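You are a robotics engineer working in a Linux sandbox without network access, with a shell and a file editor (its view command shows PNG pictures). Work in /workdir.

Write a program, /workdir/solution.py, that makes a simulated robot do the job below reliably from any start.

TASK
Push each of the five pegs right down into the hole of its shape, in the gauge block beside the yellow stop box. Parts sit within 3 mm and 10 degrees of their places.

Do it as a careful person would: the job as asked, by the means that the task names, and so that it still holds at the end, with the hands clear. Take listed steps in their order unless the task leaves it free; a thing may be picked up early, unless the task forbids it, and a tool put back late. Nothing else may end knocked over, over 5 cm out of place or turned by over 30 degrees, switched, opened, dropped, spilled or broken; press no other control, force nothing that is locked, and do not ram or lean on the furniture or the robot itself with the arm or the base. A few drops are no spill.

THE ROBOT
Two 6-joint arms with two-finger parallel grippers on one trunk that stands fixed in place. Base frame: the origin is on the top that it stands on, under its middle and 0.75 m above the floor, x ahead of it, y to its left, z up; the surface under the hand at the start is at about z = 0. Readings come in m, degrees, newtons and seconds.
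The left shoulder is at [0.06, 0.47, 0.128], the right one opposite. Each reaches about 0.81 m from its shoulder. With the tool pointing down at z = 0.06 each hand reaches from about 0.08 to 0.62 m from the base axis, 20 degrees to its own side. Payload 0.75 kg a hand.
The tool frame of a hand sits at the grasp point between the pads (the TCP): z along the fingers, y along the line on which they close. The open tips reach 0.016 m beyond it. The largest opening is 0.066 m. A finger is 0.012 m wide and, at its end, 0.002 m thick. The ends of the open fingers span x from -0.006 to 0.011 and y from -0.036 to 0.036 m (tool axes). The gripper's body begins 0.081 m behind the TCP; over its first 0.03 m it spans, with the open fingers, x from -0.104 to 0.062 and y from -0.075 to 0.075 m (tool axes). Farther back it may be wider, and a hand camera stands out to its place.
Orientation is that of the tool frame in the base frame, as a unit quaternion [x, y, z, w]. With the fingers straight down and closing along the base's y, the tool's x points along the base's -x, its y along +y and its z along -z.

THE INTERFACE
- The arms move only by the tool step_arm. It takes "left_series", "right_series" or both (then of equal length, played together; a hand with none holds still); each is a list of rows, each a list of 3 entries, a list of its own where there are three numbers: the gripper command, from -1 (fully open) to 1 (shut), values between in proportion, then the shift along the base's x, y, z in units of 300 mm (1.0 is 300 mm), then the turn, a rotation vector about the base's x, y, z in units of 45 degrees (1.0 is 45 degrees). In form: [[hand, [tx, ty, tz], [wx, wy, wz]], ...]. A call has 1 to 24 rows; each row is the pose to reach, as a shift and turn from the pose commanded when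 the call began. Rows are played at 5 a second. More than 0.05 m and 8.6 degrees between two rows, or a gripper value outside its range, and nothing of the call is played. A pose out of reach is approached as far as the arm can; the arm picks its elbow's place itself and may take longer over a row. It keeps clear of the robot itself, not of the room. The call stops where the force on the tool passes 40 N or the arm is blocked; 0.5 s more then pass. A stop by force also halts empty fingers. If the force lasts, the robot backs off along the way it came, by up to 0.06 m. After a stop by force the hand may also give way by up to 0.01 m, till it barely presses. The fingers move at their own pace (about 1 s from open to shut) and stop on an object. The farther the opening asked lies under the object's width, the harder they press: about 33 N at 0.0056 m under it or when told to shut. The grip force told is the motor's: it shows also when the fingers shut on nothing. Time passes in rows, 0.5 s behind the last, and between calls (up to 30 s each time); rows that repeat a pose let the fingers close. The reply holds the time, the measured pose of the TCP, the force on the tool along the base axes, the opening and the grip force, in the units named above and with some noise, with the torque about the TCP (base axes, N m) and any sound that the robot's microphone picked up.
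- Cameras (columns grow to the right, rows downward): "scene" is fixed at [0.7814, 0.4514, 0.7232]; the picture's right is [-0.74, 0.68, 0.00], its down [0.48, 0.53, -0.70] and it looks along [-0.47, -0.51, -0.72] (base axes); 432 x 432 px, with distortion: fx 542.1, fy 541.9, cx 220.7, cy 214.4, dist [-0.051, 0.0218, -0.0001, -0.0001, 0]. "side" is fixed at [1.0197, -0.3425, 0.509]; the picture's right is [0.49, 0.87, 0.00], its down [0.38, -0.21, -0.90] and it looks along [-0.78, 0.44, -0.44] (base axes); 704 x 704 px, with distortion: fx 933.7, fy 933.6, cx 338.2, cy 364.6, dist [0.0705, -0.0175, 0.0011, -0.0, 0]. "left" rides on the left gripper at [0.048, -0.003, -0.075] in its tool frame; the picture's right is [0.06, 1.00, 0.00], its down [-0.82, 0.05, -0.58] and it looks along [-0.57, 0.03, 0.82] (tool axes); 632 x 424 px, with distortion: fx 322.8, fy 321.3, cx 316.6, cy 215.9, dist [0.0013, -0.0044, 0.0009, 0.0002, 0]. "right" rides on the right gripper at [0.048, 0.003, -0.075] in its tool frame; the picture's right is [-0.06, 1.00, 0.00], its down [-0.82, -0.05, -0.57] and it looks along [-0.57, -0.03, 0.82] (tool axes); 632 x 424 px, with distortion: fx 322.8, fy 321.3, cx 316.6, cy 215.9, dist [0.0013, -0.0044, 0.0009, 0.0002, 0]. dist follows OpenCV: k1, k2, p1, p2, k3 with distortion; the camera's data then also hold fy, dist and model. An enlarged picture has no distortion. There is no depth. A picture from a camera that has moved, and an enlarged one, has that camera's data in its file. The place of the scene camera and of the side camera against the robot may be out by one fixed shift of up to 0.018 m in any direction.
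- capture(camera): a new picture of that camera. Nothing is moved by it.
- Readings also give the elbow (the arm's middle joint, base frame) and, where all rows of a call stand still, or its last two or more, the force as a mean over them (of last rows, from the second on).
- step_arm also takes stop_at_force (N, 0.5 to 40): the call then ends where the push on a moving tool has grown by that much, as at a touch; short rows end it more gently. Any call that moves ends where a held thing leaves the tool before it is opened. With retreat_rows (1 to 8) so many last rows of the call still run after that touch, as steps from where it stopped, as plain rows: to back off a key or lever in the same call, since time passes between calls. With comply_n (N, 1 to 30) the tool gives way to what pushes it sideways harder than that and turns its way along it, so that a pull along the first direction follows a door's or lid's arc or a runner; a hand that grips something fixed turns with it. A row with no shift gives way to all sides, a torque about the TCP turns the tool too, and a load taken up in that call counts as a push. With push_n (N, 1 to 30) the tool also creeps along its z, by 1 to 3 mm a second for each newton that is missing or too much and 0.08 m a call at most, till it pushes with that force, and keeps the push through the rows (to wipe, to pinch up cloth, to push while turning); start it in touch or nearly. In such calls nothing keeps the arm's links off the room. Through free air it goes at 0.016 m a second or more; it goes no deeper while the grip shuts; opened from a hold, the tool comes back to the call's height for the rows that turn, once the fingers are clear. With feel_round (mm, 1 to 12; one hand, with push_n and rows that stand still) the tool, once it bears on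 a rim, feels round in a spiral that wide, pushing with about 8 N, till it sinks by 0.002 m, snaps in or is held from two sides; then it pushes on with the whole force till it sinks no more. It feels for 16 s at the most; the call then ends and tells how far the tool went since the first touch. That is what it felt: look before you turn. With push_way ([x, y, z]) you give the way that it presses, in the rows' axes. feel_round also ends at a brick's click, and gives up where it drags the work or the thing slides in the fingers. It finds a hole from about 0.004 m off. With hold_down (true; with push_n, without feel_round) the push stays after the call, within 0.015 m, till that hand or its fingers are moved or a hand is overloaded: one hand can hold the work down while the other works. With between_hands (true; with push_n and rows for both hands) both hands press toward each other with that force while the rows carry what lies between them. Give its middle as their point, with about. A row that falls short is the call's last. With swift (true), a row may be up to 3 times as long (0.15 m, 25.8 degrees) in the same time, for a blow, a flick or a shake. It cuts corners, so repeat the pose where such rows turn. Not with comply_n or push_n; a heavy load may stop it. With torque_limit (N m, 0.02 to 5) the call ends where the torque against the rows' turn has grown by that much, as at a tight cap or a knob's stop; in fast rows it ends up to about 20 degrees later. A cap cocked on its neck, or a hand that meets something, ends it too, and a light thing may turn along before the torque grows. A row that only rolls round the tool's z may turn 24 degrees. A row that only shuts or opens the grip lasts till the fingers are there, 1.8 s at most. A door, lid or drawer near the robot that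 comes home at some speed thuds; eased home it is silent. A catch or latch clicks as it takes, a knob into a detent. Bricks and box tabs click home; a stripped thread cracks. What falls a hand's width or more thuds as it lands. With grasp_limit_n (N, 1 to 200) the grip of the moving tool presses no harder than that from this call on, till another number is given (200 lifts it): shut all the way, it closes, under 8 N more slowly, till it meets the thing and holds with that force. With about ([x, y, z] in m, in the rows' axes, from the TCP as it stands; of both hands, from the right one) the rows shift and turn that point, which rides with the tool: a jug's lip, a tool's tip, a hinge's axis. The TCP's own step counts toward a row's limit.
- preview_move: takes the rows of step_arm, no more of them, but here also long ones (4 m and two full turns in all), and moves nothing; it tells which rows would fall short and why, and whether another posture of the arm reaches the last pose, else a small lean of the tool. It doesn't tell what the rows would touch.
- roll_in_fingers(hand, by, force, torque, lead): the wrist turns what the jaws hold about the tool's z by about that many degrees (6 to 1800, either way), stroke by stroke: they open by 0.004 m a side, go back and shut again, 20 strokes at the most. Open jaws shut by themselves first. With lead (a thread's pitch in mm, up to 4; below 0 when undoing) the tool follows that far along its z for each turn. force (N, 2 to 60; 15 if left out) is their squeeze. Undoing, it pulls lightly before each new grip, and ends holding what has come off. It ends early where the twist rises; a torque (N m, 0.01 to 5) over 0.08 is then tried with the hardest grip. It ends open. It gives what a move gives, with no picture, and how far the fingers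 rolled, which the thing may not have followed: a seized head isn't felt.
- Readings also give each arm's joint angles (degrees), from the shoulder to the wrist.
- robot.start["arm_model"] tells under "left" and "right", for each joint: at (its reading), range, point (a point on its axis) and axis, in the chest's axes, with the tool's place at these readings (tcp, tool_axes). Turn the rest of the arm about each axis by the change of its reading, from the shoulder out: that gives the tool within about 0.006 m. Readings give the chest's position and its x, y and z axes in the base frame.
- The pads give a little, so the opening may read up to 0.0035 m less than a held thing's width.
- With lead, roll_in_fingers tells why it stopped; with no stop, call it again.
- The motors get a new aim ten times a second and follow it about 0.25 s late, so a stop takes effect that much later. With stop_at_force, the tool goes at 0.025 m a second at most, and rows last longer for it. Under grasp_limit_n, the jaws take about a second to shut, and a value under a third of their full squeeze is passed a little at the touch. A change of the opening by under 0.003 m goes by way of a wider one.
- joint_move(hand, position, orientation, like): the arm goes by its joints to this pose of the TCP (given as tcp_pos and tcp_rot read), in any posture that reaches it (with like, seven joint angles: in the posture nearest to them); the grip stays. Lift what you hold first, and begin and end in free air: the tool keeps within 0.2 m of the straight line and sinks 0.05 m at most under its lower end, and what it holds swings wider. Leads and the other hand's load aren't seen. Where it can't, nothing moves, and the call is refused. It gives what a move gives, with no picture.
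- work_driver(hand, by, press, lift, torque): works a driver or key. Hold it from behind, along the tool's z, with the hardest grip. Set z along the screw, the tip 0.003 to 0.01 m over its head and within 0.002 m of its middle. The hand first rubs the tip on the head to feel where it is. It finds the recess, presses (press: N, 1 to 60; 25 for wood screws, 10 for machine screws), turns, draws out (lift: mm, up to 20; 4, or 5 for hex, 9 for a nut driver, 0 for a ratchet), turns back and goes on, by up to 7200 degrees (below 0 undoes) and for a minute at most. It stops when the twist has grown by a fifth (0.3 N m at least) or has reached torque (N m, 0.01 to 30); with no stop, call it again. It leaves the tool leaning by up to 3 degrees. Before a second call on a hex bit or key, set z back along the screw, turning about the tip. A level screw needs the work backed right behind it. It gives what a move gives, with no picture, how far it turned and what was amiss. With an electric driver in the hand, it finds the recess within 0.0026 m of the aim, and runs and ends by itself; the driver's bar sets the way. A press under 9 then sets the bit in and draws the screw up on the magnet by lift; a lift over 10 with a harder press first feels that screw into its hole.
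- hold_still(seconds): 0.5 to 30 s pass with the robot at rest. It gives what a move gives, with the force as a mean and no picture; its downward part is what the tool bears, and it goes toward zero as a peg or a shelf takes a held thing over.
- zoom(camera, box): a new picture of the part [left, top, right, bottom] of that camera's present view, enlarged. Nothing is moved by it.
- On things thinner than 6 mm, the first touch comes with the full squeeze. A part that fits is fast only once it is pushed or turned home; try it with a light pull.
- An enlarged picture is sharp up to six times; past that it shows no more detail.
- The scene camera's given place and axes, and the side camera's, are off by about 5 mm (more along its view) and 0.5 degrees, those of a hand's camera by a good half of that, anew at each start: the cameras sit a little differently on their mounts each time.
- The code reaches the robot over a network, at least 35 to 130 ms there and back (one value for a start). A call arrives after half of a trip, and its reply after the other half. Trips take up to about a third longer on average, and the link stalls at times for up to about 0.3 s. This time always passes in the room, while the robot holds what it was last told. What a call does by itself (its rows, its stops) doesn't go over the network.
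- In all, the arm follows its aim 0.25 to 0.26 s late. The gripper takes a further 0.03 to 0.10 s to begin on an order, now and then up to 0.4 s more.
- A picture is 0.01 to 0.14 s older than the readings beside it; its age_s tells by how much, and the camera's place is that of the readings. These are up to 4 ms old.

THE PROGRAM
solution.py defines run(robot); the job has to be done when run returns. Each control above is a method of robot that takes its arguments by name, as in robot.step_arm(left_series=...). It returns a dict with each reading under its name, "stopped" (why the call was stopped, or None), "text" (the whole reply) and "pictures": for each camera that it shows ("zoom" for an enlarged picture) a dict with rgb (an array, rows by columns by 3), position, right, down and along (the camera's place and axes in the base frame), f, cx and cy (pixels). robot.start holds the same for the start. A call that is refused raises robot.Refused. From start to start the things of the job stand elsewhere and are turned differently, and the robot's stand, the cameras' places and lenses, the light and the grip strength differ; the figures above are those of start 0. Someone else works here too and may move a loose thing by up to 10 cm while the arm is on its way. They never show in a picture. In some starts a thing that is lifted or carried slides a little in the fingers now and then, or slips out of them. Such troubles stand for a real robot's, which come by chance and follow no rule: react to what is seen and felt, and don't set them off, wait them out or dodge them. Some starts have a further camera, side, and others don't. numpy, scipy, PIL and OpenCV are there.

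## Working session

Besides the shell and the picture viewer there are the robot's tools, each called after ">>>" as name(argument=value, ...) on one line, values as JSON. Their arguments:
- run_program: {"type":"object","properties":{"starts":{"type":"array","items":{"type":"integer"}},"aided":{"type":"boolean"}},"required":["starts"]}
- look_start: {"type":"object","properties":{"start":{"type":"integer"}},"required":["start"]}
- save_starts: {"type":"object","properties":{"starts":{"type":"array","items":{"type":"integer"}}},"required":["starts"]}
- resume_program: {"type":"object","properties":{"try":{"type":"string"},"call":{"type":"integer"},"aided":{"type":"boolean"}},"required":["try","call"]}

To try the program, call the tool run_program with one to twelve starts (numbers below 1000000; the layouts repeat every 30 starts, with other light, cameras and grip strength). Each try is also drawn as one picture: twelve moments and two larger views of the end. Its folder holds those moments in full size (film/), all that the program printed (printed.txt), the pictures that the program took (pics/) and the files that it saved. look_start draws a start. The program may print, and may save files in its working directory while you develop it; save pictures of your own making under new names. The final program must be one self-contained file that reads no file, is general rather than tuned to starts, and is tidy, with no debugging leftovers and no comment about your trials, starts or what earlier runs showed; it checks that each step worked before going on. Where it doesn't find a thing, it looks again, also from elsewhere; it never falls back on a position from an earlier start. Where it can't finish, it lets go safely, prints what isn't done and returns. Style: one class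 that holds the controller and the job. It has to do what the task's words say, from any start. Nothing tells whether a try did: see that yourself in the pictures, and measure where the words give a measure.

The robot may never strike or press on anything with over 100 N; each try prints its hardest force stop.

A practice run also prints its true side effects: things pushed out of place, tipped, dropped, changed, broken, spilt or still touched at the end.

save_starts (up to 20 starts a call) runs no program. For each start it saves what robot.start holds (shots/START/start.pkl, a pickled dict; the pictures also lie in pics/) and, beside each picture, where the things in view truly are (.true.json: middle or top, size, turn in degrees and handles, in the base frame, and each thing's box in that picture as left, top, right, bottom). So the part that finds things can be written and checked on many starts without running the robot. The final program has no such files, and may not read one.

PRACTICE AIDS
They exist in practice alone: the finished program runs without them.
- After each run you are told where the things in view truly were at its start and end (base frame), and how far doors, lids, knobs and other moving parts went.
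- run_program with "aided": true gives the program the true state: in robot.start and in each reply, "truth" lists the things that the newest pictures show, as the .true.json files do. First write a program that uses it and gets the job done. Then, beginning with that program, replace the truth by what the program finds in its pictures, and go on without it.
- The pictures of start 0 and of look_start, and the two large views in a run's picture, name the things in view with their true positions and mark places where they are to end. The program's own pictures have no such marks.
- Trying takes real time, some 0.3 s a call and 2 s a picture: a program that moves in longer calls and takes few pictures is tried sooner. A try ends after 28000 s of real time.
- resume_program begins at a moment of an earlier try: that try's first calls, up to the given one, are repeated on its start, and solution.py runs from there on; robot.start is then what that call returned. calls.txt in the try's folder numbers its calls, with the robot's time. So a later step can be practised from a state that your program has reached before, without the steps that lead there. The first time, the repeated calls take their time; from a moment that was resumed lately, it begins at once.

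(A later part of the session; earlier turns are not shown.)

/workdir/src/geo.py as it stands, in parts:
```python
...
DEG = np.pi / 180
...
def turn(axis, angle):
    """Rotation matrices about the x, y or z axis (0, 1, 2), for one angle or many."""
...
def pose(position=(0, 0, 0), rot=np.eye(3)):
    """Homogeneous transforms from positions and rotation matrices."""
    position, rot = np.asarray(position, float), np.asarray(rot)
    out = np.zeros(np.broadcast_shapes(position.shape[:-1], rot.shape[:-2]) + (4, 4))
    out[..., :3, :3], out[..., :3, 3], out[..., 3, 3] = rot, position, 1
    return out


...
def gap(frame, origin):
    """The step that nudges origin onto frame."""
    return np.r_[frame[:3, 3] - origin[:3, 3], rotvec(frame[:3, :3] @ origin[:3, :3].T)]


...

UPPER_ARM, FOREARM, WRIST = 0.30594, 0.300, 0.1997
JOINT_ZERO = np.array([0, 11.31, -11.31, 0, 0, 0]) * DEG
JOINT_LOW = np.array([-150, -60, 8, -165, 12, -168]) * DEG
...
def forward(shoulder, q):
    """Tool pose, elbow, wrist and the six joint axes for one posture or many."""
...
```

```bash
cd /workdir; sed 's/ left//; s/q \[[^]]*\] dq/dq/' runs/007_start9/dev.txt | tr -s ' '
```

```text
jump 2.0 q [ 7.59 -13.31 99.38 0.07 95.14 7.49] e [-0.18 1.26 -0.27 0.07 0.22 -0.27] 
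jump 4.5 q [ -7.73 -13.32 99.55 0.02 95.06 -7.67] e [ 0.04 1.25 -0.11 0.02 0.14 0.1 ] 
view 8.4 dq [-46.2 50.13 -26.87 3.79 -57.81 -14.03] e [ 0.01 0.49 0.81 -0.04 0.29 0.08] F [-9.4, 7.7, -0.4]
stay 9.2 dq [-0. 0.02 -0.06 0.01 -0. 0. ] e [ 0.01 0.51 0.75 -0.03 0.28 0.08] F [-8.9, 7.1, -0.2]
stay 10.1 dq [-0.01 0.01 -0.05 -0. 0. -0. ] e [-0. 0.53 0.7 -0.04 0.29 0.08] F [-8.5, 7.2, -0.7]
stay 10.9 dq [ 0.01 -0.01 -0.03 0. 0.03 0.04] e [ 0.01 0.52 0.67 -0.04 0.31 0.12] F [-7.7, 7.0, 0.1]
ramp 11.9 dq [-0.01 0.32 -0.04 0.32 0.19 -0.1 ] e [-0.2 0.44 0.33 0.08 0.3 -0.18] F [-7.0, 4.9, 0.2]
ramp 12.9 dq [ 0.19 0.31 -0.04 0.05 -0.05 0.06] e [-0.21 0.35 -0. -0.07 0.05 -0.32] F [1.2, -2.4, 4.1]
ramp 13.9 dq [0.25 0.4 0.12 0.23 0.12 0.2 ] e [-0.16 0.35 -0.19 -0.04 -0.03 -0.32] F [1.4, -1.5, 3.6]
ramp 14.9 dq [0.24 0.34 0.53 0.22 0.12 0.22] e [-0.12 0.29 0.04 -0.02 -0.11 -0.3 ] F [-1.1, 0.3, 3.6]
ramp 16.0 dq [0.21 0.38 0.25 0.21 0.18 0.03] e [-0.11 0.27 -0.02 -0.01 -0.13 -0.47] F [3.1, -2.2, 3.4]
ramp 17.1 dq [-0. -0.01 0.1 -0.45 0.32 0.67] e [ 0.09 0.66 0.38 -0.25 0.39 0.4 ] F [-4.5, 3.2, 0.4]
ramp 18.1 dq [-0.09 0.02 -0.01 -0.19 -0.47 -0.12] e [ 0.2 1.08 0.67 -0.24 0.12 0.48] F [-0.5, -0.1, 0.1]
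ramp 19.1 dq [-0.17 0. -0.25 -0.26 -0.05 -0.14] e [ 0.23 1.49 0.72 -0.3 0.27 0.54] F [-1.9, 2.1, -1.8]
ramp 20.1 dq [-0.2 0.01 -0.23 -0.37 -0. -0.17] e [ 0.24 1.89 0.8 -0.47 0.46 0.57] F [-2.6, 2.3, -4.3]
ramp 21.1 dq [-0.25 -0.04 -0.43 0.2 -0.28 -0.19] e [ 0.19 2.26 0.66 -0.06 0.38 0.57] F [-2.7, 3.3, -4.6]
ramp 22.1 dq [-0.17 -0.03 -0.39 -0.46 0.01 -0.16] e [ 0.22 2.63 0.58 -0.32 0.59 0.61] F [-0.1, 0.5, -5.9]
ramp 23.0 dq [-0.2 -0.33 -0.12 -0.19 -0.46 -0.4 ] e [ 0.22 2.7 0.76 -0.32 0.34 0.41] F [0.1, -0.2, -5.1]
ramp 24.0 dq [-0.23 -0.38 -0.5 -0.01 -0.02 -0.32] e [ 0.18 2.72 0.56 -0.13 0.52 0.29] F [-0.5, 1.7, -4.8]
ramp 25.0 dq [-0.2 -0.5 -0.15 -0.32 -0.32 -0.12] e [ 0.18 2.62 0.71 -0.25 0.4 0.37] F [1.2, -1.1, -3.7]
ramp 26.0 dq [-0.21 -0.2 -0.51 0.01 -0.04 -0.28] e [ 0.18 2.82 0.49 -0.04 0.56 0.29] F [0.1, 0.7, -5.9]
ramp 27.0 dq [-0.07 -0.18 -0.01 0.13 -0.28 -0.17] e [-0.09 2.24 0.19 -0.11 0.08 -0.08] F [5.9, -4.5, -2.0]
ramp 28.0 dq [ 0.25 -0.08 0.26 0.05 0.02 0.27] e [-0.04 1.76 0.15 -0.26 -0.1 -0.01] F [8.1, -8.8, 1.2]
ramp 29.0 dq [0.14 0.03 0.17 0.44 0.2 0.03] e [-0.1 1.39 0.02 -0.02 -0.1 -0.19] F [5.7, -6.0, 1.5]
ramp 30.0 dq [ 0.2 -0.02 0.14 0.09 0.3 0.17] e [-0.11 0.97 -0.15 -0.13 0. -0.21] F [2.8, -4.2, 1.6]
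ramp 31.0 dq [0.1 0.01 0.27 0.58 0.07 0.09] e [-0.21 0.58 -0.18 0.25 -0.12 -0.32] F [2.7, -1.9, 2.8]
ramp 31.9 dq [ 0.37 0.25 0.24 -0.28 0.54 0.64] e [-0.04 0.42 -0.24 -0.23 0.22 0.11] F [-0.9, -0.9, 2.4]
ramp 33.0 dq [0.12 0.22 0.61 0.18 0.08 0.08] e [-0.12 0.24 0.07 -0.25 0.1 -0.01] F [2.5, -3.5, 4.7]
ramp 33.9 dq [0.29 0.39 0.34 0.13 0.08 0.23] e [-0.03 0.23 0.11 -0.32 -0.02 0.02] F [2.4, -2.3, 3.8]
swing 34.9 dq [ 2.3 -0.12 1.62 2.28 2.51 2.46] e [-0.13 2.67 -0.37 -0.44 0.08 0.08] F [12.0, -8.1, -2.3]
 stay 35.8 dq [ 0.04 -0.11 0.18 0.05 -0.01 0.04] e [-0.1 2.56 -0.2 -0.39 0.07 0.12] F [10.1, -8.2, -1.7]
swing 37.2 dq [-5.72 -2.84 -5.08 -5.43 -5.48 -5.81] e [0.18 2.72 0.72 0.18 0.59 0.31] F [-1.5, -0.6, -4.9]
 stay 38.1 dq [-0.1 -0.03 -0.12 -0. 0.02 -0.2 ] e [0.08 2.69 0.6 0.17 0.61 0.1 ] F [0.6, 0.2, -6.2]
swing 39.5 dq [5.81 0.52 5.26 5.6 5.2 5.81] e [-0.11 0.2 -0.14 -0.23 -0.19 -0.09] F [2.6, -1.5, 3.7]
 stay 40.4 dq [ 0.01 -0.01 0.13 0.09 0.02 -0.02] e [-0.11 0.2 -0.01 -0.14 -0.17 -0.1 ] F [2.0, -0.8, 2.4]
swing 41.9 dq [-5.89 -0.45 -5.58 -5.51 -5.16 -6.1 ] e [ 0.01 2.75 0.41 0.35 0.67 -0.21] F [-0.1, 0.4, -5.4]
 stay 42.7 dq [ 0. -0.01 -0.05 -0.17 -0.16 0.02] e [ 0.01 2.74 0.36 0.19 0.52 -0.19] F [1.2, -0.1, -3.9]
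swing 44.6 dq [ 9.93 2.44 9.57 9.71 9.69 10.11] e [-1.06 -0.32 -1.06 -1.1 -0.79 -1.08] F [7.0, -9.3, 13.4]
 stay 45.4 dq [ 0.03 -0.01 0.01 -0.01 0.09 -0. ] e [-1.03 -0.33 -1.05 -1.11 -0.7 -1.08] F [6.6, -10.2, 13.4]
swing 47.9 dq [-14.77 -5.19 -14.09 -14.9 -14.59 -14.91] e [ 0.2 2.48 0.85 -0.01 0.7 0.01] F [-0.7, 0.2, -5.4]
 stay 48.7 dq [-0.06 -0.04 -0.1 0.07 -0.1 -0.03] e [ 0.14 2.45 0.75 0.06 0.6 -0.03] F [-0.6, 1.4, -4.9]
swing 51.2 dq [14.84 5.1 14.41 14.93 14.61 14.75] e [-1.02 -0.45 -0.84 -1.01 -0.79 -1.27] F [5.3, -7.8, 6.8]
 stay 52.0 dq [ 0.04 -0.01 -0.01 0.08 0.21 -0.03] e [-0.98 -0.46 -0.85 -0.94 -0.58 -1.31] F [6.3, -8.8, 12.9]
swing 54.6 dq [-14.9 -5.12 -14.29 -15.2 -14.73 -14.51] e [ 0.12 2.42 0.86 -0.14 0.69 0.18] F [0.2, 1.0, -4.3]
 stay 55.4 dq [-0.05 -0.05 -0.02 0.08 -0.18 -0.1 ] e [ 0.06 2.37 0.84 -0.05 0.51 0.09] F [0.2, 0.7, -4.0]
far 57.9 dq [-24.7 15.5 -14.45 -3.75 14.9 26.75] e [ 0.11 0.44 0.51 0.2 0.37 -0.23] F [-6.8, 17.8, -4.0]
swing 59.1 dq [1.91 2.19 0.97 1.87 2.11 2.27] e [ 0.02 0.63 -0.52 0.07 0.48 0.03] F [-0.2, 0.6, 2.4]
swing 60.6 dq [-3.81 -1.72 -2.84 -4.31 -3.96 -3.43] e [ 0.21 2.91 0.64 -0.24 0.52 0.61] F [-0.7, 1.7, -5.7]
far 63.2 dq [ 0.44 -21.68 31.23 27.61 22.13 -69.1 ] e [-0.18 2.11 0.08 -0.11 -0.34 0.26] F [3.6, -12.1, 0.2]
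swing 64.3 dq [1.99 0.17 1.8 1.84 2.24 1.5 ] e [-0.19 0.28 -0.12 -0.28 -0.1 -0.24] F [-0.1, -2.5, 3.1]
swing 65.5 dq [-3.65 -1.97 -2.86 -3.71 -3.97 -3.37] e [ 0.15 2.3 1.02 0.02 -0.06 0.4 ] F [0.6, 0.2, -5.3]
far 68.8 dq [ 39.78 25.63 -30.05 -10.41 -24.35 52.59] e [-0.1 0.49 1.03 0.01 0.3 -0.19] F [-13.6, 10.1, -1.7]
swing 70.0 dq [2.06 1.94 0.97 1.9 1.67 1.79] e [-0.04 0.42 0. -0.09 -0.03 -0.41] F [2.7, -2.2, 2.4]
swing 71.5 dq [-3.89 -1.31 -3.51 -3.53 -3.4 -3.8 ] e [ 0.07 3.11 0.49 0.38 0.57 -0.2 ] F [-0.5, 2.4, -6.9]
far 74.0 dq [-5.28 -5.34 2.85 -8.08 42.81 37.69] e [ 0.17 2.66 0.01 0.08 -0.19 -0.25] F [9.0, -7.0, -0.3]
swing 75.3 dq [ 1.58 -0.03 1.59 2.01 2.32 1.92] e [-0.25 0.63 -0.4 0.09 0.13 -0.34] F [2.8, -3.1, 2.6]
swing 76.7 dq [-3.52 -1.54 -3.56 -4.04 -3.41 -3.38] e [0.24 3.1 0.04 0.06 0.71 0.28] F [1.5, -0.2, -4.5]
```

```bash
cd /workdir; sed -i 's/UPPER_ARM, FOREARM, WRIST = 0.30594, 0.300, 0.1997/UPPER_ARM, FOREARM, WRIST = 0.30594, 0.300, 0.19975/; s/JOINT_ZERO = np.array(\[0, 11.31, -11.31, 0, 0, 0\])/JOINT_ZERO = np.array([0, 11.23, -11.24, 0, 0, 0])/' src/geo.py; cat > a6.py <<'E'
import sys,pickle,glob;sys.path.insert(0,'src')
from geo import *
np.set_printoptions(precision=2,suppress=True,linewidth=200)
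sh=np.array([.06,.47,.128]);Z=turn(2,-.6)
for m in pickle.load(open('runs/007_start9/log.pkl','rb'))['log'][:75]:
    if m['kind']=='move':
        r=m['r'];T=pose(r['left_tcp_pos'],Rotation.from_quat(r['left_tcp_rot']).as_matrix());g=gap(T,forward(sh,m['aim'])[0])
        print(m['tag'],r['left_tcp_pos'],g[:3]@Z*1e3,g[3:]@Z/DEG,r['left_joint angles'])
E
python3 a6.py | tr -s ' '
```

```text
view [0.5159, 0.1181, 0.1066] [ -4.63 0.48 -11.19] [0.11 1.58 0.04] [38.5, 25.5, 0.0, 83.9, -3.9, 37.3, 6.4]
stay [0.5161, 0.1179, 0.1068] [ -4.35 0.43 -10.99] [0.14 1.47 0.05] [38.5, 25.5, 0.0, 83.8, -3.9, 37.3, 6.4]
stay [0.5162, 0.1177, 0.107] [ -4.16 0.32 -10.79] [0.14 1.47 0.05] [38.5, 25.6, 0.0, 83.8, -3.9, 37.3, 6.4]
stay [0.5163, 0.1178, 0.1073] [ -4.13 0.46 -10.49] [ 0.08 1.42 -0.12] [38.5, 25.6, 0.0, 83.7, -3.9, 37.3, 6.4]
ramp [0.5163, 0.1185, 0.104] [-2.66 -1.58 -7.3 ] [ 0.05 1.02 -0.07] [38.5, 25.9, 0.0, 83.7, -4.2, 37.5, 6.5]
ramp [0.5177, 0.12, 0.1012] [-0.39 -2.17 -3.65] [-0.28 0.29 0.11] [38.3, 26.2, 0.0, 83.7, -4.3, 37.5, 6.4]
ramp [0.5187, 0.1231, 0.0962] [ 0.72 -1.65 -2.25] [-0.22 0.03 0.18] [38.1, 26.6, 0.0, 83.8, -4.5, 37.6, 6.2]
ramp [0.518, 0.1273, 0.0891] [-0.09 -1.18 -2.99] [-0.12 0.15 0.19] [37.8, 26.9, 0.0, 84.3, -4.7, 37.7, 6.0]
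ramp [0.518, 0.1306, 0.0834] [ 0.26 -1.06 -2.38] [-0.23 0.09 0.25] [37.6, 27.3, 0.0, 84.6, -4.9, 37.9, 6.0]
ramp [0.5162, 0.1308, 0.0822] [-3.56 0.69 -9.89] [ 0. 1.29 -0.15] [37.6, 27.3, 0.0, 84.6, -4.5, 38.2, 5.3]
ramp [0.5165, 0.1288, 0.0828] [ -4.31 1.81 -15.65] [ 0.16 1.86 -0.04] [37.7, 27.3, 0.0, 84.6, -4.3, 37.7, 5.4]
ramp [0.5163, 0.1262, 0.0845] [ -5.05 2.16 -20.35] [ 0.16 2.41 -0.18] [37.9, 27.3, 0.0, 84.4, -4.0, 37.7, 5.6]
ramp [0.5155, 0.1233, 0.0859] [ -6.03 1.93 -25.4 ] [ 0.01 3.13 -0.02] [38.1, 27.3, 0.0, 84.2, -3.7, 37.7, 5.7]
ramp [0.5165, 0.1198, 0.0897] [ -5.1 2.22 -28.09] [ 0.45 3.16 -0.21] [38.3, 27.3, 0.0, 83.7, -3.9, 37.4, 5.9]
ramp [0.5163, 0.1166, 0.0925] [ -5.23 2.09 -31.82] [ 0.3 3.65 -0.16] [38.5, 27.3, 0.0, 83.3, -3.4, 37.4, 6.1]
ramp [0.5164, 0.1133, 0.0975] [ -4.98 2.05 -33.4 ] [ 0.24 3.79 -0.01] [38.7, 27.0, 0.0, 83.2, -3.2, 36.9, 6.5]
ramp [0.5169, 0.1098, 0.1048] [ -4.19 2.07 -32.72] [0.38 3.72 0.06] [38.9, 26.6, 0.0, 82.7, -3.2, 36.9, 6.8]
ramp [0.5166, 0.1065, 0.1115] [ -4.08 1.81 -32.68] [0.3 3.69 0.05] [39.1, 26.1, 0.0, 82.6, -2.9, 36.6, 6.9]
ramp [0.5172, 0.1033, 0.1172] [ -3.19 2.13 -33.68] [0.46 3.73 0.02] [39.3, 25.9, 0.0, 82.1, -2.9, 36.6, 7.2]
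ramp [0.5176, 0.1024, 0.1197] [ -0.94 -1.01 -24.48] [ 0.07 2.48 -0. ] [39.4, 25.7, 0.0, 82.1, -3.0, 36.3, 7.4]
ramp [0.5183, 0.1053, 0.1186] [ -0.49 -0.85 -18.92] [-0.15 1.77 0.06] [39.1, 25.6, 0.0, 82.3, -3.1, 36.3, 7.1]
ramp [0.5188, 0.1079, 0.1168] [ 0.05 -1.05 -14.1 ] [-0.02 1.32 0.05] [39.0, 25.6, 0.0, 82.5, -3.5, 36.5, 7.1]
ramp [0.519, 0.1106, 0.1154] [ 0.38 -1.34 -8.92] [-0.17 0.78 0.17] [38.8, 25.6, 0.0, 82.6, -3.6, 36.8, 6.9]
ramp [0.5193, 0.1132, 0.1134] [ 0.94 -1.64 -4.39] [0.05 0.19 0.03] [38.7, 25.6, 0.0, 82.9, -4.2, 36.9, 6.8]
ramp [0.5191, 0.1175, 0.1082] [ 0.22 -0.83 -3.1 ] [-0.12 0.36 -0.05] [38.3, 25.9, 0.0, 83.1, -3.9, 37.4, 6.2]
ramp [0.5176, 0.1207, 0.1017] [-0.87 -1.65 -3.15] [-0.25 0.3 0. ] [38.2, 26.1, 0.0, 83.7, -4.1, 37.5, 6.1]
ramp [0.518, 0.1245, 0.0954] [-0.64 -0.89 -3.05] [-0.25 0.25 0.06] [37.9, 26.5, 0.0, 84.1, -4.2, 37.6, 5.9]
swing [0.5223, 0.1566, 0.082] [ -0.1 -2.2 -23.85] [-0.28 2.26 0.05] [35.6, 26.4, 0.0, 85.7, -6.5, 40.1, 3.4]
 stay [0.522, 0.1574, 0.0819] [ -0.8 -1.71 -23.95] [-0.18 2.41 -0.03] [35.6, 26.2, 0.0, 85.9, -6.5, 40.1, 3.4]
swing [0.5094, 0.078, 0.1559] [ -1.71 2.59 -35.24] [ 0.88 3.91 -0.05] [41.3, 23.4, 0.0, 80.8, -1.1, 34.6, 9.2]
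 stay [0.509, 0.0769, 0.1571] [ -1.42 1.46 -34.04] [0.74 3.87 0.01] [41.4, 23.4, 0.0, 80.7, -1.1, 34.6, 9.4]
swing [0.5236, 0.1564, 0.105] [ 1.08 -1.63 -0.85] [-0.28 -0.21 -0. ] [35.6, 23.9, 0.0, 85.9, -6.7, 39.8, 3.6]
 stay [0.5232, 0.157, 0.1042] [ 0.41 -1.36 -1.65] [-0.21 -0.07 0.02] [35.6, 23.9, 0.0, 86.0, -6.8, 39.8, 3.6]
swing [0.5092, 0.0762, 0.1577] [ -0.86 1. -33.44] [0.63 3.73 0.09] [41.5, 23.4, 0.0, 80.5, -1.3, 34.7, 9.7]
 stay [0.5094, 0.0756, 0.1585] [ -0.36 0.61 -32.64] [0.53 3.55 0.14] [41.5, 23.4, 0.0, 80.4, -1.1, 34.5, 9.7]
swing [0.5199, 0.2183, 0.0556] [ 9.95 -12.03 9.46] [-1.19 -2.46 0.3 ] [31.5, 25.9, 0.0, 90.0, -10.8, 44.2, -0.4]
 stay [0.5198, 0.2187, 0.0555] [ 9.64 -11.76 9.36] [-1.23 -2.33 0.34] [31.5, 25.8, 0.0, 90.0, -10.8, 44.3, -0.4]
swing [0.4838, 0.0165, 0.2353] [ 2.35 1.65 -35.86] [0.84 3.88 0.21] [46.3, 20.7, 0.0, 75.9, 4.1, 29.7, 14.5]
 stay [0.4837, 0.0158, 0.2368] [ 2.66 1.02 -34.36] [0.78 3.7 0.17] [46.4, 20.6, 0.0, 75.8, 4.0, 29.6, 14.5]
swing [0.5193, 0.2193, 0.0555] [ 8.89 -11.55 9.36] [-1.25 -2.35 0.44] [31.5, 25.7, 0.0, 90.2, -10.9, 44.2, -0.2]
 stay [0.5191, 0.2202, 0.0554] [ 8.22 -10.92 9.26] [-1.21 -2.12 0.58] [31.5, 25.7, 0.0, 90.2, -11.0, 44.4, -0.2]
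swing [0.4829, 0.0158, 0.236] [ 2. 0.57 -35.16] [0.81 3.79 0.04] [46.4, 20.6, 0.0, 75.9, 4.2, 29.7, 14.3]
 stay [0.4828, 0.0153, 0.2372] [ 2.2 0.1 -33.96] [0.75 3.61 0. ] [46.4, 20.6, 0.0, 75.9, 4.1, 29.5, 14.4]
far [0.2507, -0.147, 0.1404] [-1.06 2.95 -9.66] [0.88 1.05 0.19] [71.1, 36.1, 0.0, 61.5, 7.9, 44.4, -12.3]
swing [0.2714, -0.1297, 0.1042] [ 0.49 0.15 -4.26] [ 0.38 0.44 -0.06] [69.2, 38.2, 0.0, 62.4, 6.0, 46.5, -14.6]
swing [0.2286, -0.1653, 0.1539] [ 0.44 1.87 -39.49] [ 2.54 2.93 -0.2 ] [73.0, 36.5, 0.0, 59.6, 10.3, 42.6, -11.2]
far [0.2486, 0.0481, 0.1328] [ -0.02 -2.31 -17.25] [ 1.09 1.49 -0.43] [72.6, 14.8, 0.0, 90.8, -17.3, 64.7, 57.9]
swing [0.264, 0.072, 0.1224] [-0.57 -2.43 -1.78] [-0.18 0.08 0.16] [70.6, 15.0, 0.0, 92.6, -19.1, 66.9, 56.4]
swing [0.2328, 0.0316, 0.1531] [ -1.21 2.83 -25.12] [ 2.23 2.47 -0.24] [74.3, 13.0, 0.0, 89.8, -15.4, 63.0, 59.8]
far [0.6161, 0.1014, 0.1358] [ -3.96 -0.99 -14.26] [-0.12 1.75 0.08] [34.5, 38.7, 0.0, 59.7, -5.0, 38.6, 7.2]
swing [0.6247, 0.1298, 0.1028] [-0.08 -0.65 -4.88] [-0.31 0.28 0.37] [32.4, 40.6, 0.0, 60.7, -6.9, 40.3, 5.4]
```

```bash
cd /workdir && ls && ls src runs && cat src/geo.py && cat src/dev0.py && cat rect.py
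```

```text
a1.py
a2.py
a3.py
a4.py
a5.py
a6.py
base.py
kin.py
lay.py
pics
rect.py
runs
shots
solution.py
src
start0
v
runs:
003_start3
004_start3
005_start3
006_start0
006_start12
006_start20
006_start28
006_start5
006_start7
007_start9

src:
dev0.py
geo.py
from types import SimpleNamespace as Record

import cv2
import numpy as np
from scipy.spatial.transform import Rotation

DEG = np.pi / 180
MM = 1e-3
UP = np.array([0.0, 0.0, 1.0])
HANDS = ("left", "right")


# ---------------------------------------------------------------- rigid motions

def turn(axis, angle):
    """Rotation matrices about the x, y or z axis (0, 1, 2), for one angle or many."""
    angle = np.asarray(angle, float)
    i, j = (axis + 1) % 3, (axis + 2) % 3
    rot = np.zeros(angle.shape + (3, 3))
    rot[..., axis, axis] = 1
    rot[..., i, i] = rot[..., j, j] = np.cos(angle)
    rot[..., j, i] = np.sin(angle)
    rot[..., i, j] = -np.sin(angle)
    return rot


def pose(position=(0, 0, 0), rot=np.eye(3)):
    """Homogeneous transforms from positions and rotation matrices."""
    position, rot = np.asarray(position, float), np.asarray(rot)
    out = np.zeros(np.broadcast_shapes(position.shape[:-1], rot.shape[:-2]) + (4, 4))
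    out[..., :3, :3], out[..., :3, 3], out[..., 3, 3] = rot, position, 1
    return out


def inv(frame):
    return np.linalg.inv(frame)


def carry(frame, points):
    return np.asarray(points) @ frame[:3, :3].T + frame[:3, 3]


def shifted(frame, by):
    out = frame.copy()
    out[..., :3, 3] += by
    return out


def rotvec(rot):
    return Rotation.from_matrix(rot).as_rotvec()


def nudged(frame, step):
    """The frame shifted by step[:3] and turned about its origin by step[3:] (outer axes)."""
    return pose(frame[:3, 3] + step[:3], cv2.Rodrigues(np.array(step[3:], float))[0] @ frame[:3, :3])


def gap(frame, origin):
    """The step that nudges origin onto frame."""
    return np.r_[frame[:3, 3] - origin[:3, 3], rotvec(frame[:3, :3] @ origin[:3, :3].T)]


def norm(vectors):
    return np.linalg.norm(vectors, axis=-1)


def unit(vectors):
    return vectors / np.maximum(norm(vectors), 1e-12)[..., None]


def wrap(angle, period=2 * np.pi):
    return (angle + period / 2) % period - period / 2


def yaw_of(frame):
    return np.arctan2(frame[1, 0] - frame[0, 1], frame[0, 0] + frame[1, 1])


def lean_of(frame):
    return np.arccos(np.clip(frame[2, 2], -1, 1))


def tool_rot(heading, tilt):
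    """Fingers tilted from straight down toward the heading; the camera is behind them."""
    return turn(2, heading) @ turn(1, np.pi - np.asarray(tilt))


# ---------------------------------------------------------------- arm kinematics
# Joints: waist heading, upper arm from vertical, elbow bend, forearm roll, wrist bend, tool roll.

UPPER_ARM, FOREARM, WRIST = 0.30594, 0.300, 0.19975
JOINT_ZERO = np.array([0, 11.23, -11.24, 0, 0, 0]) * DEG
JOINT_LOW = np.array([-150, -60, 8, -165, 12, -168]) * DEG
JOINT_HIGH = np.array([150, 77, 150, 165, 121, 168]) * DEG


def forward(shoulder, q):
    """Tool pose, elbow, wrist and the six joint axes for one posture or many."""
    q = np.asarray(q)
    waist = turn(2, q[..., 0])
    upper = waist @ turn(1, q[..., 1])
    fore = upper @ turn(1, q[..., 2])
    hand = fore @ turn(2, q[..., 3]) @ turn(1, q[..., 4])
    elbow = shoulder + UPPER_ARM * upper[..., 2]
    wrist = elbow + FOREARM * fore[..., 2]
    tool = pose(wrist + WRIST * hand[..., 2], hand @ turn(2, q[..., 5]))
    axes = np.stack([waist[..., 2], waist[..., 1], waist[..., 1], fore[..., 2], hand[..., 1], hand[..., 2]], -2)
    return tool, elbow, wrist, axes


def jacobian(shoulder, q):
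    tool, elbow, wrist, axes = forward(shoulder, q)
    levers = tool[:3, 3] - np.array([shoulder, shoulder, elbow, wrist, wrist, wrist])
    return np.vstack([np.cross(axes, levers).T, axes.T])


def inverse(shoulder, tool):
    """Elbow-up postures for one tool pose or many; the bend is 0 where a pose is too far."""
    reach = tool[..., :3, 3] - WRIST * tool[..., :3, 2] - shoulder
    cosine = (norm(reach) ** 2 - UPPER_ARM ** 2 - FOREARM ** 2) / (2 * UPPER_ARM * FOREARM)
    bend = np.arccos(np.clip(cosine, -1, 1))
    waist = np.arctan2(reach[..., 1], reach[..., 0])
    upper = (np.arctan2(norm(reach[..., :2]), reach[..., 2])
             - np.arctan2(FOREARM * np.sin(bend), UPPER_ARM + FOREARM * np.cos(bend)))
    m = np.swapaxes(turn(2, waist) @ turn(1, upper + bend), -1, -2) @ tool[..., :3, :3]
    return np.stack([waist, upper, bend, np.arctan2(m[..., 1, 2], m[..., 0, 2]),
                     np.arccos(np.clip(m[..., 2, 2], -1, 1)), np.arctan2(m[..., 2, 1], -m[..., 2, 0])], -1)


def within_limits(q):
    return np.all((q >= JOINT_LOW) & (q <= JOINT_HIGH), axis=-1)

import pickle,time
np.set_printoptions(precision=2,suppress=True,linewidth=220)
class Dev:
    def __init__(s,robot):
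        s.robot=robot;s.log=[];s.arms={}
        for h in HANDS:
            m=robot.start['arm_model'][h]
            sh=np.array(robot.start['chest position'])+m['point'][1]
            sg=np.array([-1,1,1,-1,1,-1]) if h=='left' else np.ones(6)
            s.arms[h]=Record(name=h,shoulder=sh,signs=sg,grip=-1.)
        s.read(robot.start)
        for a in s.arms.values():
            ax=np.array(robot.start['arm_model'][a.name]['axis'])[[0,1,3,4,5,6]]
            a.signs=np.sign((ax*forward(a.shoulder,inverse(a.shoulder,a.tool))[3]).sum(1))
        s.read(robot.start)
        for a in s.arms.values():
            a.aim=a.q.copy();p=robot.start['pictures'][a.name]
            a.cam=inv(a.tool)@pose(p['position'],np.array([p['right'],p['down'],p['along']]).T)
    def read(s,r):
        s.last=r
        for a in s.arms.values():
            a.tool=pose(r[a.name+'_tcp_pos'],Rotation.from_quat(r[a.name+'_tcp_rot']).as_matrix())
            q=np.array(r[a.name+'_joint angles'])[[0,1,3,4,5,6]]*DEG*a.signs+JOINT_ZERO
            J=jacobian(a.shoulder,q);e=gap(a.tool,forward(a.shoulder,q)[0]);a.res=e
            W=np.diag([1/.05e-3**2]*3+[1/(.04*DEG)**2]*3)
            a.q=q+np.linalg.solve(J.T@W@J+np.eye(6)/(.03*DEG)**2,J.T@W@e)
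    def play(s,h,path,hold=0,tag='',**kw):
        a=s.arms[h];path=list(path)+[path[-1]]*hold;q0=a.q.copy()
        for k in range(0,len(path),20):
            o=forward(a.shoulder,a.aim)[0];rows=[]
            for q in path[k:k+20]:
                g=gap(forward(a.shoulder,q)[0],o);rows.append([a.grip,(g[:3]/.3).tolist(),(g[3:]/45/DEG).tolist()])
            r=s.robot.step_arm(**{h+'_series':rows},**kw);s.read(r);a.aim=q
            if r['stopped'] or not r['text'].startswith('clock') or not r['text'].splitlines()[-1].startswith('chest'): print('STOP',r['stopped'],r['text'])
        s.log.append(dict(kind='move',h=h,tag=tag,aim=a.aim.copy(),q=a.q.copy(),q0=q0,r={k:v for k,v in r.items() if k!='truth'}))
        s.say(tag,h,r['clock'],'q',a.q/DEG,'dq',(a.q-q0)/DEG,'e',(a.q-a.aim)/DEG,'F',r[h+'_force'])
    def goq(s,h,q,**kw):
        a=s.arms[h];n=1
        while True:
            P=a.aim+np.linspace(0,1,n+1)[:,None]*(q-a.aim);T=forward(a.shoulder,P)[0]
            g=np.array([gap(x,y) for x,y in zip(T[1:],T)])
            if norm(g[:,:3]).max()<.04 and norm(g[:,3:]).max()<8*DEG:break
            n+=1
        s.play(h,P[1:],**kw)
    def go(s,h,T,**kw):
        q=inverse(s.arms[h].shoulder,T)
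        if not within_limits(q): print('unreachable',q/DEG);return False
        s.goq(h,q,**kw);return True
    def zoom(s,c,P=None,half=None,tag=''):
        p=s.robot.start['pictures'][c];H,W=p['rgb'].shape[:2];box=[0,0,W,H]
        if P is not None:
            T=s.arms[c].tool@s.arms[c].cam if c in HANDS else pose(p['position'],np.array([p['right'],p['down'],p['along']]).T)
            q=carry(inv(T),P);u,v=q[:2]/q[2]*p['f']+[p['cx'],p['cy']];b=np.clip(half/q[2]*p['f'],H/12,H/2);a=b*W/H
            u=np.clip(u,a,W-a);v=np.clip(v,b,H-b);box=[int(u-a),int(v-b),int(u+a),int(v+b)]
        r=s.robot.zoom(camera=c,box=box)
        d=dict(kind='pic',c=c,tag=tag,box=box,pic=r['pictures']['zoom'],truth=r.get('truth'))
        if c in HANDS:d.update(q=s.arms[c].q.copy(),tool=s.arms[c].tool.copy(),width=s.last[c+'_width'])
        s.log.append(d);return d
    def view(s,h,P,heading,tilt,dist,flip=False):
        a=s.arms[h];R=tool_rot(heading,tilt)@turn(2,np.pi*flip)
        d=R@a.cam[:3,:3]@unit(np.array([0,-.36,1]))
        return pose(P-d*dist-R@a.cam[:3,3],R)
    def save(s): pickle.dump(dict(log=s.log,start=s.robot.start),open('log.pkl','wb'))
    def say(s,*a): print(*a,file=open('dev.txt','a'))
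    def jump(s,h,T):
        a=s.arms[h];r=s.robot.joint_move(hand=h,position=T[:3,3].tolist(),orientation=Rotation.from_matrix(T[:3,:3]).as_quat().tolist())
        s.read(r);a.aim=inverse(a.shoulder,T);s.say('jump',r['clock'],'q',a.q/DEG,'e',(a.q-a.aim)/DEG,r['text'][:100].split('clock')[0],r['text'].split('chest axes')[1][60:])
import json,glob,pickle,cv2,numpy as np
def proj(p,P):
    R=np.array([p['right'],p['down'],p['along']]);q=(P-np.array(p['position']))@R.T
    x=q[...,0]/q[...,2];y=q[...,1]/q[...,2]
    if 'dist' in p:
        k1,k2,p1,p2,k3=p['dist'];r=x*x+y*y;g=1+k1*r+k2*r*r+k3*r**3
        x,y=x*g+2*p1*x*y+p2*(r+2*x*x),y*g+p1*(r+2*y*y)+2*p2*x*y
    return np.stack([x*p['f']+p['cx'],y*p.get('fy',p['f'])+p['cy']],-1)
def truth(s):
    T={}
    for f in glob.glob(f'shots/{s}/pics/*.true.json'):
        for t in json.load(open(f))['things']: T[t['name']]=t
    return T
if __name__=='__main__':
  out=[]
  for s in range(30):
    T=truth(s);d=pickle.load(open(f'shots/{s}/start.pkl','rb'))
    b=T['gauge block'];a=np.radians(b['yaw'])
    u,v=np.meshgrid(np.arange(-130,130,.5)/1e3,np.arange(45,-45,-.5)/1e3)
    P=np.stack([b['centre'][0]+u*np.cos(a)-v*np.sin(a),b['centre'][1]+u*np.sin(a)+v*np.cos(a),u*0+.056],-1)
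    p=d['pictures'].get('side',d['pictures']['scene'])
    m=proj(p,P).astype(np.float32)
    im=cv2.remap(p['rgb'],m[...,0],m[...,1],cv2.INTER_CUBIC)[...,::-1].copy()
    cv2.putText(im,str(s),(2,20),0,.7,(0,255,255),2)
    out.append(im)
  cv2.imwrite('v/blocks.png',np.vstack([np.hstack(out[r*3:r*3+3]) for r in range(10)]))
```

View /workdir/start0/pics/000_side.png

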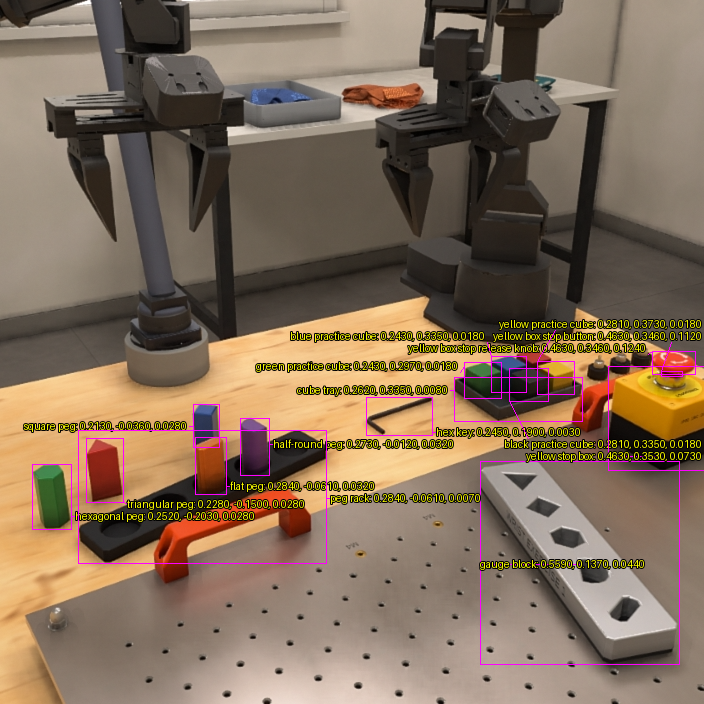

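```bash
cd /workdir && ls runs/005_start3 runs/005_start3/pics runs/006_start0 runs/006_start0/pics runs/007_start9 && cat solution.py | tail -40 && python3 -c "
import pickle
L=pickle.load(open('runs/005_start3/log.pkl','rb'))
print([ (t, list(r.get('pictures',{}).keys())) for t,r in L])
"; cat runs/006_start0/dev.txt | cut -c1-200
```

```text
runs/005_start3:
calls.txt
film
film.png
log.pkl
pics
printed.txt
solution.py

runs/005_start3/pics:
000_left.json
000_left.png
000_right.json
000_right.png
000_scene.json
000_scene.png
000_side.json
000_side.png
006_left.json
006_left.png
007_zoom.json
007_zoom.png
010_left.json
010_left.png
011_zoom.json
011_zoom.png
013_left.json
013_left.png
014_zoom.json
014_zoom.png
016_left.json
016_left.png
017_zoom.json
017_zoom.png
019_left.json
019_left.png
020_zoom.json
020_zoom.png
023_left.json
023_left.png
024_zoom.json
024_zoom.png
025_zoom.json
025_zoom.png
026_zoom.json
026_zoom.png
027_zoom.json
027_zoom.png
028_zoom.json
028_zoom.png
029_zoom.json
029_zoom.png
034_zoom.json
034_zoom.png
036_zoom.json
036_zoom.png
044_right.json
044_right.png
045_zoom.json
045_zoom.png
047_right.json
047_right.png
048_zoom.json
048_zoom.png
050_right.json
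050_right.png
051_zoom.json
051_zoom.png
054_right.json
054_right.png
055_zoom.json
055_zoom.png
057_right.json
057_right.png
058_zoom.json
058_zoom.png

runs/006_start0:
calls.txt
film
film.png
log.pkl
pics
printed.txt
solution.py

runs/006_start0/pics:
000_left.json
000_left.png
000_right.json
000_right.png
000_scene.json
000_scene.png
000_side.json
000_side.png
004_zoom.json
004_zoom.png
005_zoom.json
005_zoom.png
006_zoom.json
006_zoom.png
007_zoom.json
007_zoom.png
008_zoom.json
008_zoom.png
009_zoom.json
009_zoom.png
010_zoom.json
010_zoom.png
011_zoom.json
011_zoom.png
013_zoom.json
013_zoom.png
016_zoom.json
016_zoom.png
018_zoom.json
018_zoom.png
021_zoom.json
021_zoom.png
025_zoom.json
025_zoom.png
027_zoom.json
027_zoom.png
029_zoom.json
029_zoom.png

runs/007_start9:
calls.txt
dev.txt
film
film.png
log.pkl
pics
printed.txt
solution.py
    def zoom(s,c,P=None,half=None,tag=''):
        p=s.robot.start['pictures'][c];H,W=p['rgb'].shape[:2];box=[0,0,W,H]
        if P is not None:
            T=s.arms[c].tool@s.arms[c].cam if c in HANDS else pose(p['position'],np.array([p['right'],p['down'],p['along']]).T)
            q=carry(inv(T),P);u,v=q[:2]/q[2]*p['f']+[p['cx'],p['cy']];b=np.clip(half/q[2]*p['f'],H/12,H/2);a=b*W/H
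            u=np.clip(u,a,W-a);v=np.clip(v,b,H-b);box=[int(u-a),int(v-b),int(u+a),int(v+b)]
        r=s.robot.zoom(camera=c,box=box)
        d=dict(kind='pic',c=c,tag=tag,box=box,pic=r['pictures']['zoom'],truth=r.get('truth'))
        if c in HANDS:d.update(q=s.arms[c].q.copy(),tool=s.arms[c].tool.copy(),width=s.last[c+'_width'])
        s.log.append(d);return d
    def view(s,h,P,heading,tilt,dist,flip=False):
        a=s.arms[h];R=tool_rot(heading,tilt)@turn(2,np.pi*flip)
        d=R@a.cam[:3,:3]@unit(np.array([0,-.36,1]))
        return pose(P-d*dist-R@a.cam[:3,3],R)
    def save(s): pickle.dump(dict(log=s.log,start=s.robot.start),open('log.pkl','wb'))
    def say(s,*a): print(*a,file=open('dev.txt','a'))
    def jump(s,h,T):
        a=s.arms[h];r=s.robot.joint_move(hand=h,position=T[:3,3].tolist(),orientation=Rotation.from_matrix(T[:3,:3]).as_quat().tolist())
        s.read(r);a.aim=inverse(a.shoulder,T);s.say('jump',r['clock'],'q',a.q/DEG,'e',(a.q-a.aim)/DEG,r['text'][:100].split('clock')[0],r['text'].split('chest axes')[1][60:])
def run(robot):
    d=Dev(robot);T={t['name']:t for t in robot.start['truth']}
    for h,sg in(('left',1),('right',-1)):
        d.jump(h,pose([.28,.5*sg,.25],tool_rot(0,0)))
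    B=np.array(T['gauge block']['centre'])
    h='left';a=d.arms[h]
    X=d.view(h,B,-.6,35*DEG,.17);q=inverse(a.shoulder,X);d.goq(h,q,hold=1,tag='view')
    for k in range(3): d.goq(h,q,tag='stay')
    d.zoom(h,B,.07,tag='block')
    off=np.zeros(6)
    for sg,n in((1,5),(-1,10),(1,8)):
        for k in range(n):
            off+=sg*np.array([.2,.4,.3,.2,.2,.2])*DEG
            d.goq(h,q+off,tag='ramp');d.zoom(h,B,.07,tag='ramp')
    for k in range(8):
        sg=(-1)**k
        d.goq(h,q+sg*(3 if k<4 else 8)*DEG*np.array([1,.5,1,1,1,1])-[0,.05,0,0,0,0],tag='swing');d.goq(h,a.aim,tag=' stay')
    for P,az,t in [([.25,-.15,.15],-80,40),([.25,.05,.15],-20,20),([.62,.1,.15],-30,45),([.45,.1,.15],-70,10)]:
        d.go(h,pose(P,tool_rot(az*DEG,t*DEG)),tag='far',hold=1);q=a.aim.copy()
        for sg in(1,-1): d.goq(h,q+sg*2*DEG,tag='swing',hold=1)
    d.save()
[('move park', []), ('move ', []), ('move ', []), ('move ', []), ('cap ', ['left']), ('zoom left [214, 0, 472, 173]', ['zoom']), ('move ', []), ('cap ', ['left']), ('zoom left [228, 0, 466, 159]', ['zoom']), ('move ', []), ('cap ', ['left']), ('zoom left [228, 0, 466, 160]', ['zoom']), ('move ', []), ('cap ', ['left']), ('zoom left [226, 0, 467, 161]', ['zoom']), ('move ', []), ('cap ', ['left']), ('zoom left [225, 2, 466, 164]', ['zoom']), ('move ', []), ('cap ', ['left']), ('zoom left [122, 0, 527, 271]', ['zoom']), ('zoom side [399, 463, 516, 581]', ['zoom']), ('zoom side [273, 517, 391, 635]', ['zoom']), ('zoom side [436, 440, 553, 557]', ['zoom']), ('zoom side [353, 486, 471, 603]', ['zoom']), ('zoom side [341, 442, 458, 559]', ['zoom']), ('move ', []), ('move ', []), ('move ', []), ('zoom side [57, 384, 248, 576]', ['zoom']), ('move ', []), ('zoom side [57, 384, 248, 576]', ['zoom']), ('move ', []), ('move ', []),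 ('move ', []), ('move ', []), ('move ', []), ('cap ', ['right']), ('zoom right [206, 1, 426, 149]', ['zoom']), ('move ', []), ('cap ', ['right']), ('zoom right [277, 0, 509, 155]', ['zoom']), ('move ', []), ('cap ', ['right']), ('zoom right [270, 5, 507, 164]', ['zoom']), ('move ', []), ('cap ', ['right']), ('zoom right [281, 0, 511, 154]', ['zoom']), ('move ', []), ('cap ', ['right']), ('zoom right [268, 1, 522, 171]', ['zoom'])]cat: runs/006_start0/dev.txt: No such file or directory
```

```bash
cd /workdir && cat > mont.py <<'E'
import cv2,sys,numpy as np
def mont(ims,cols,w=480,out='v/m.png',h=None):
    h=h or int(w*2/3);T=[]
    for im in ims:
        if isinstance(im,str): im=cv2.imread(im)
        s=min(w/im.shape[1],h/im.shape[0]);r=cv2.resize(im,(int(im.shape[1]*s),int(im.shape[0]*s)),interpolation=cv2.INTER_AREA)
        c=np.zeros((h,w,3),np.uint8);c[:r.shape[0],:r.shape[1]]=r;T.append(c)
    while len(T)%cols:T.append(np.zeros((h,w,3),np.uint8))
    cv2.imwrite(out,np.vstack([np.hstack(T[i:i+cols]) for i in range(0,len(T),cols)]))
if __name__=='__main__': mont(sys.argv[3:],int(sys.argv[1]),int(sys.argv[2]))
E
cd runs/005_start3/pics && python3 -c "
import sys;sys.path.insert(0,'/workdir')
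from mont import *
mont(['006_left.png','007_zoom.png','011_zoom.png','014_zoom.png','017_zoom.png','020_zoom.png','024_zoom.png','044_right.png','045_zoom.png','048_zoom.png','055_zoom.png','058_zoom.png'],3,480,'/workdir/v/m.png')"
```

```text
(no output)
```

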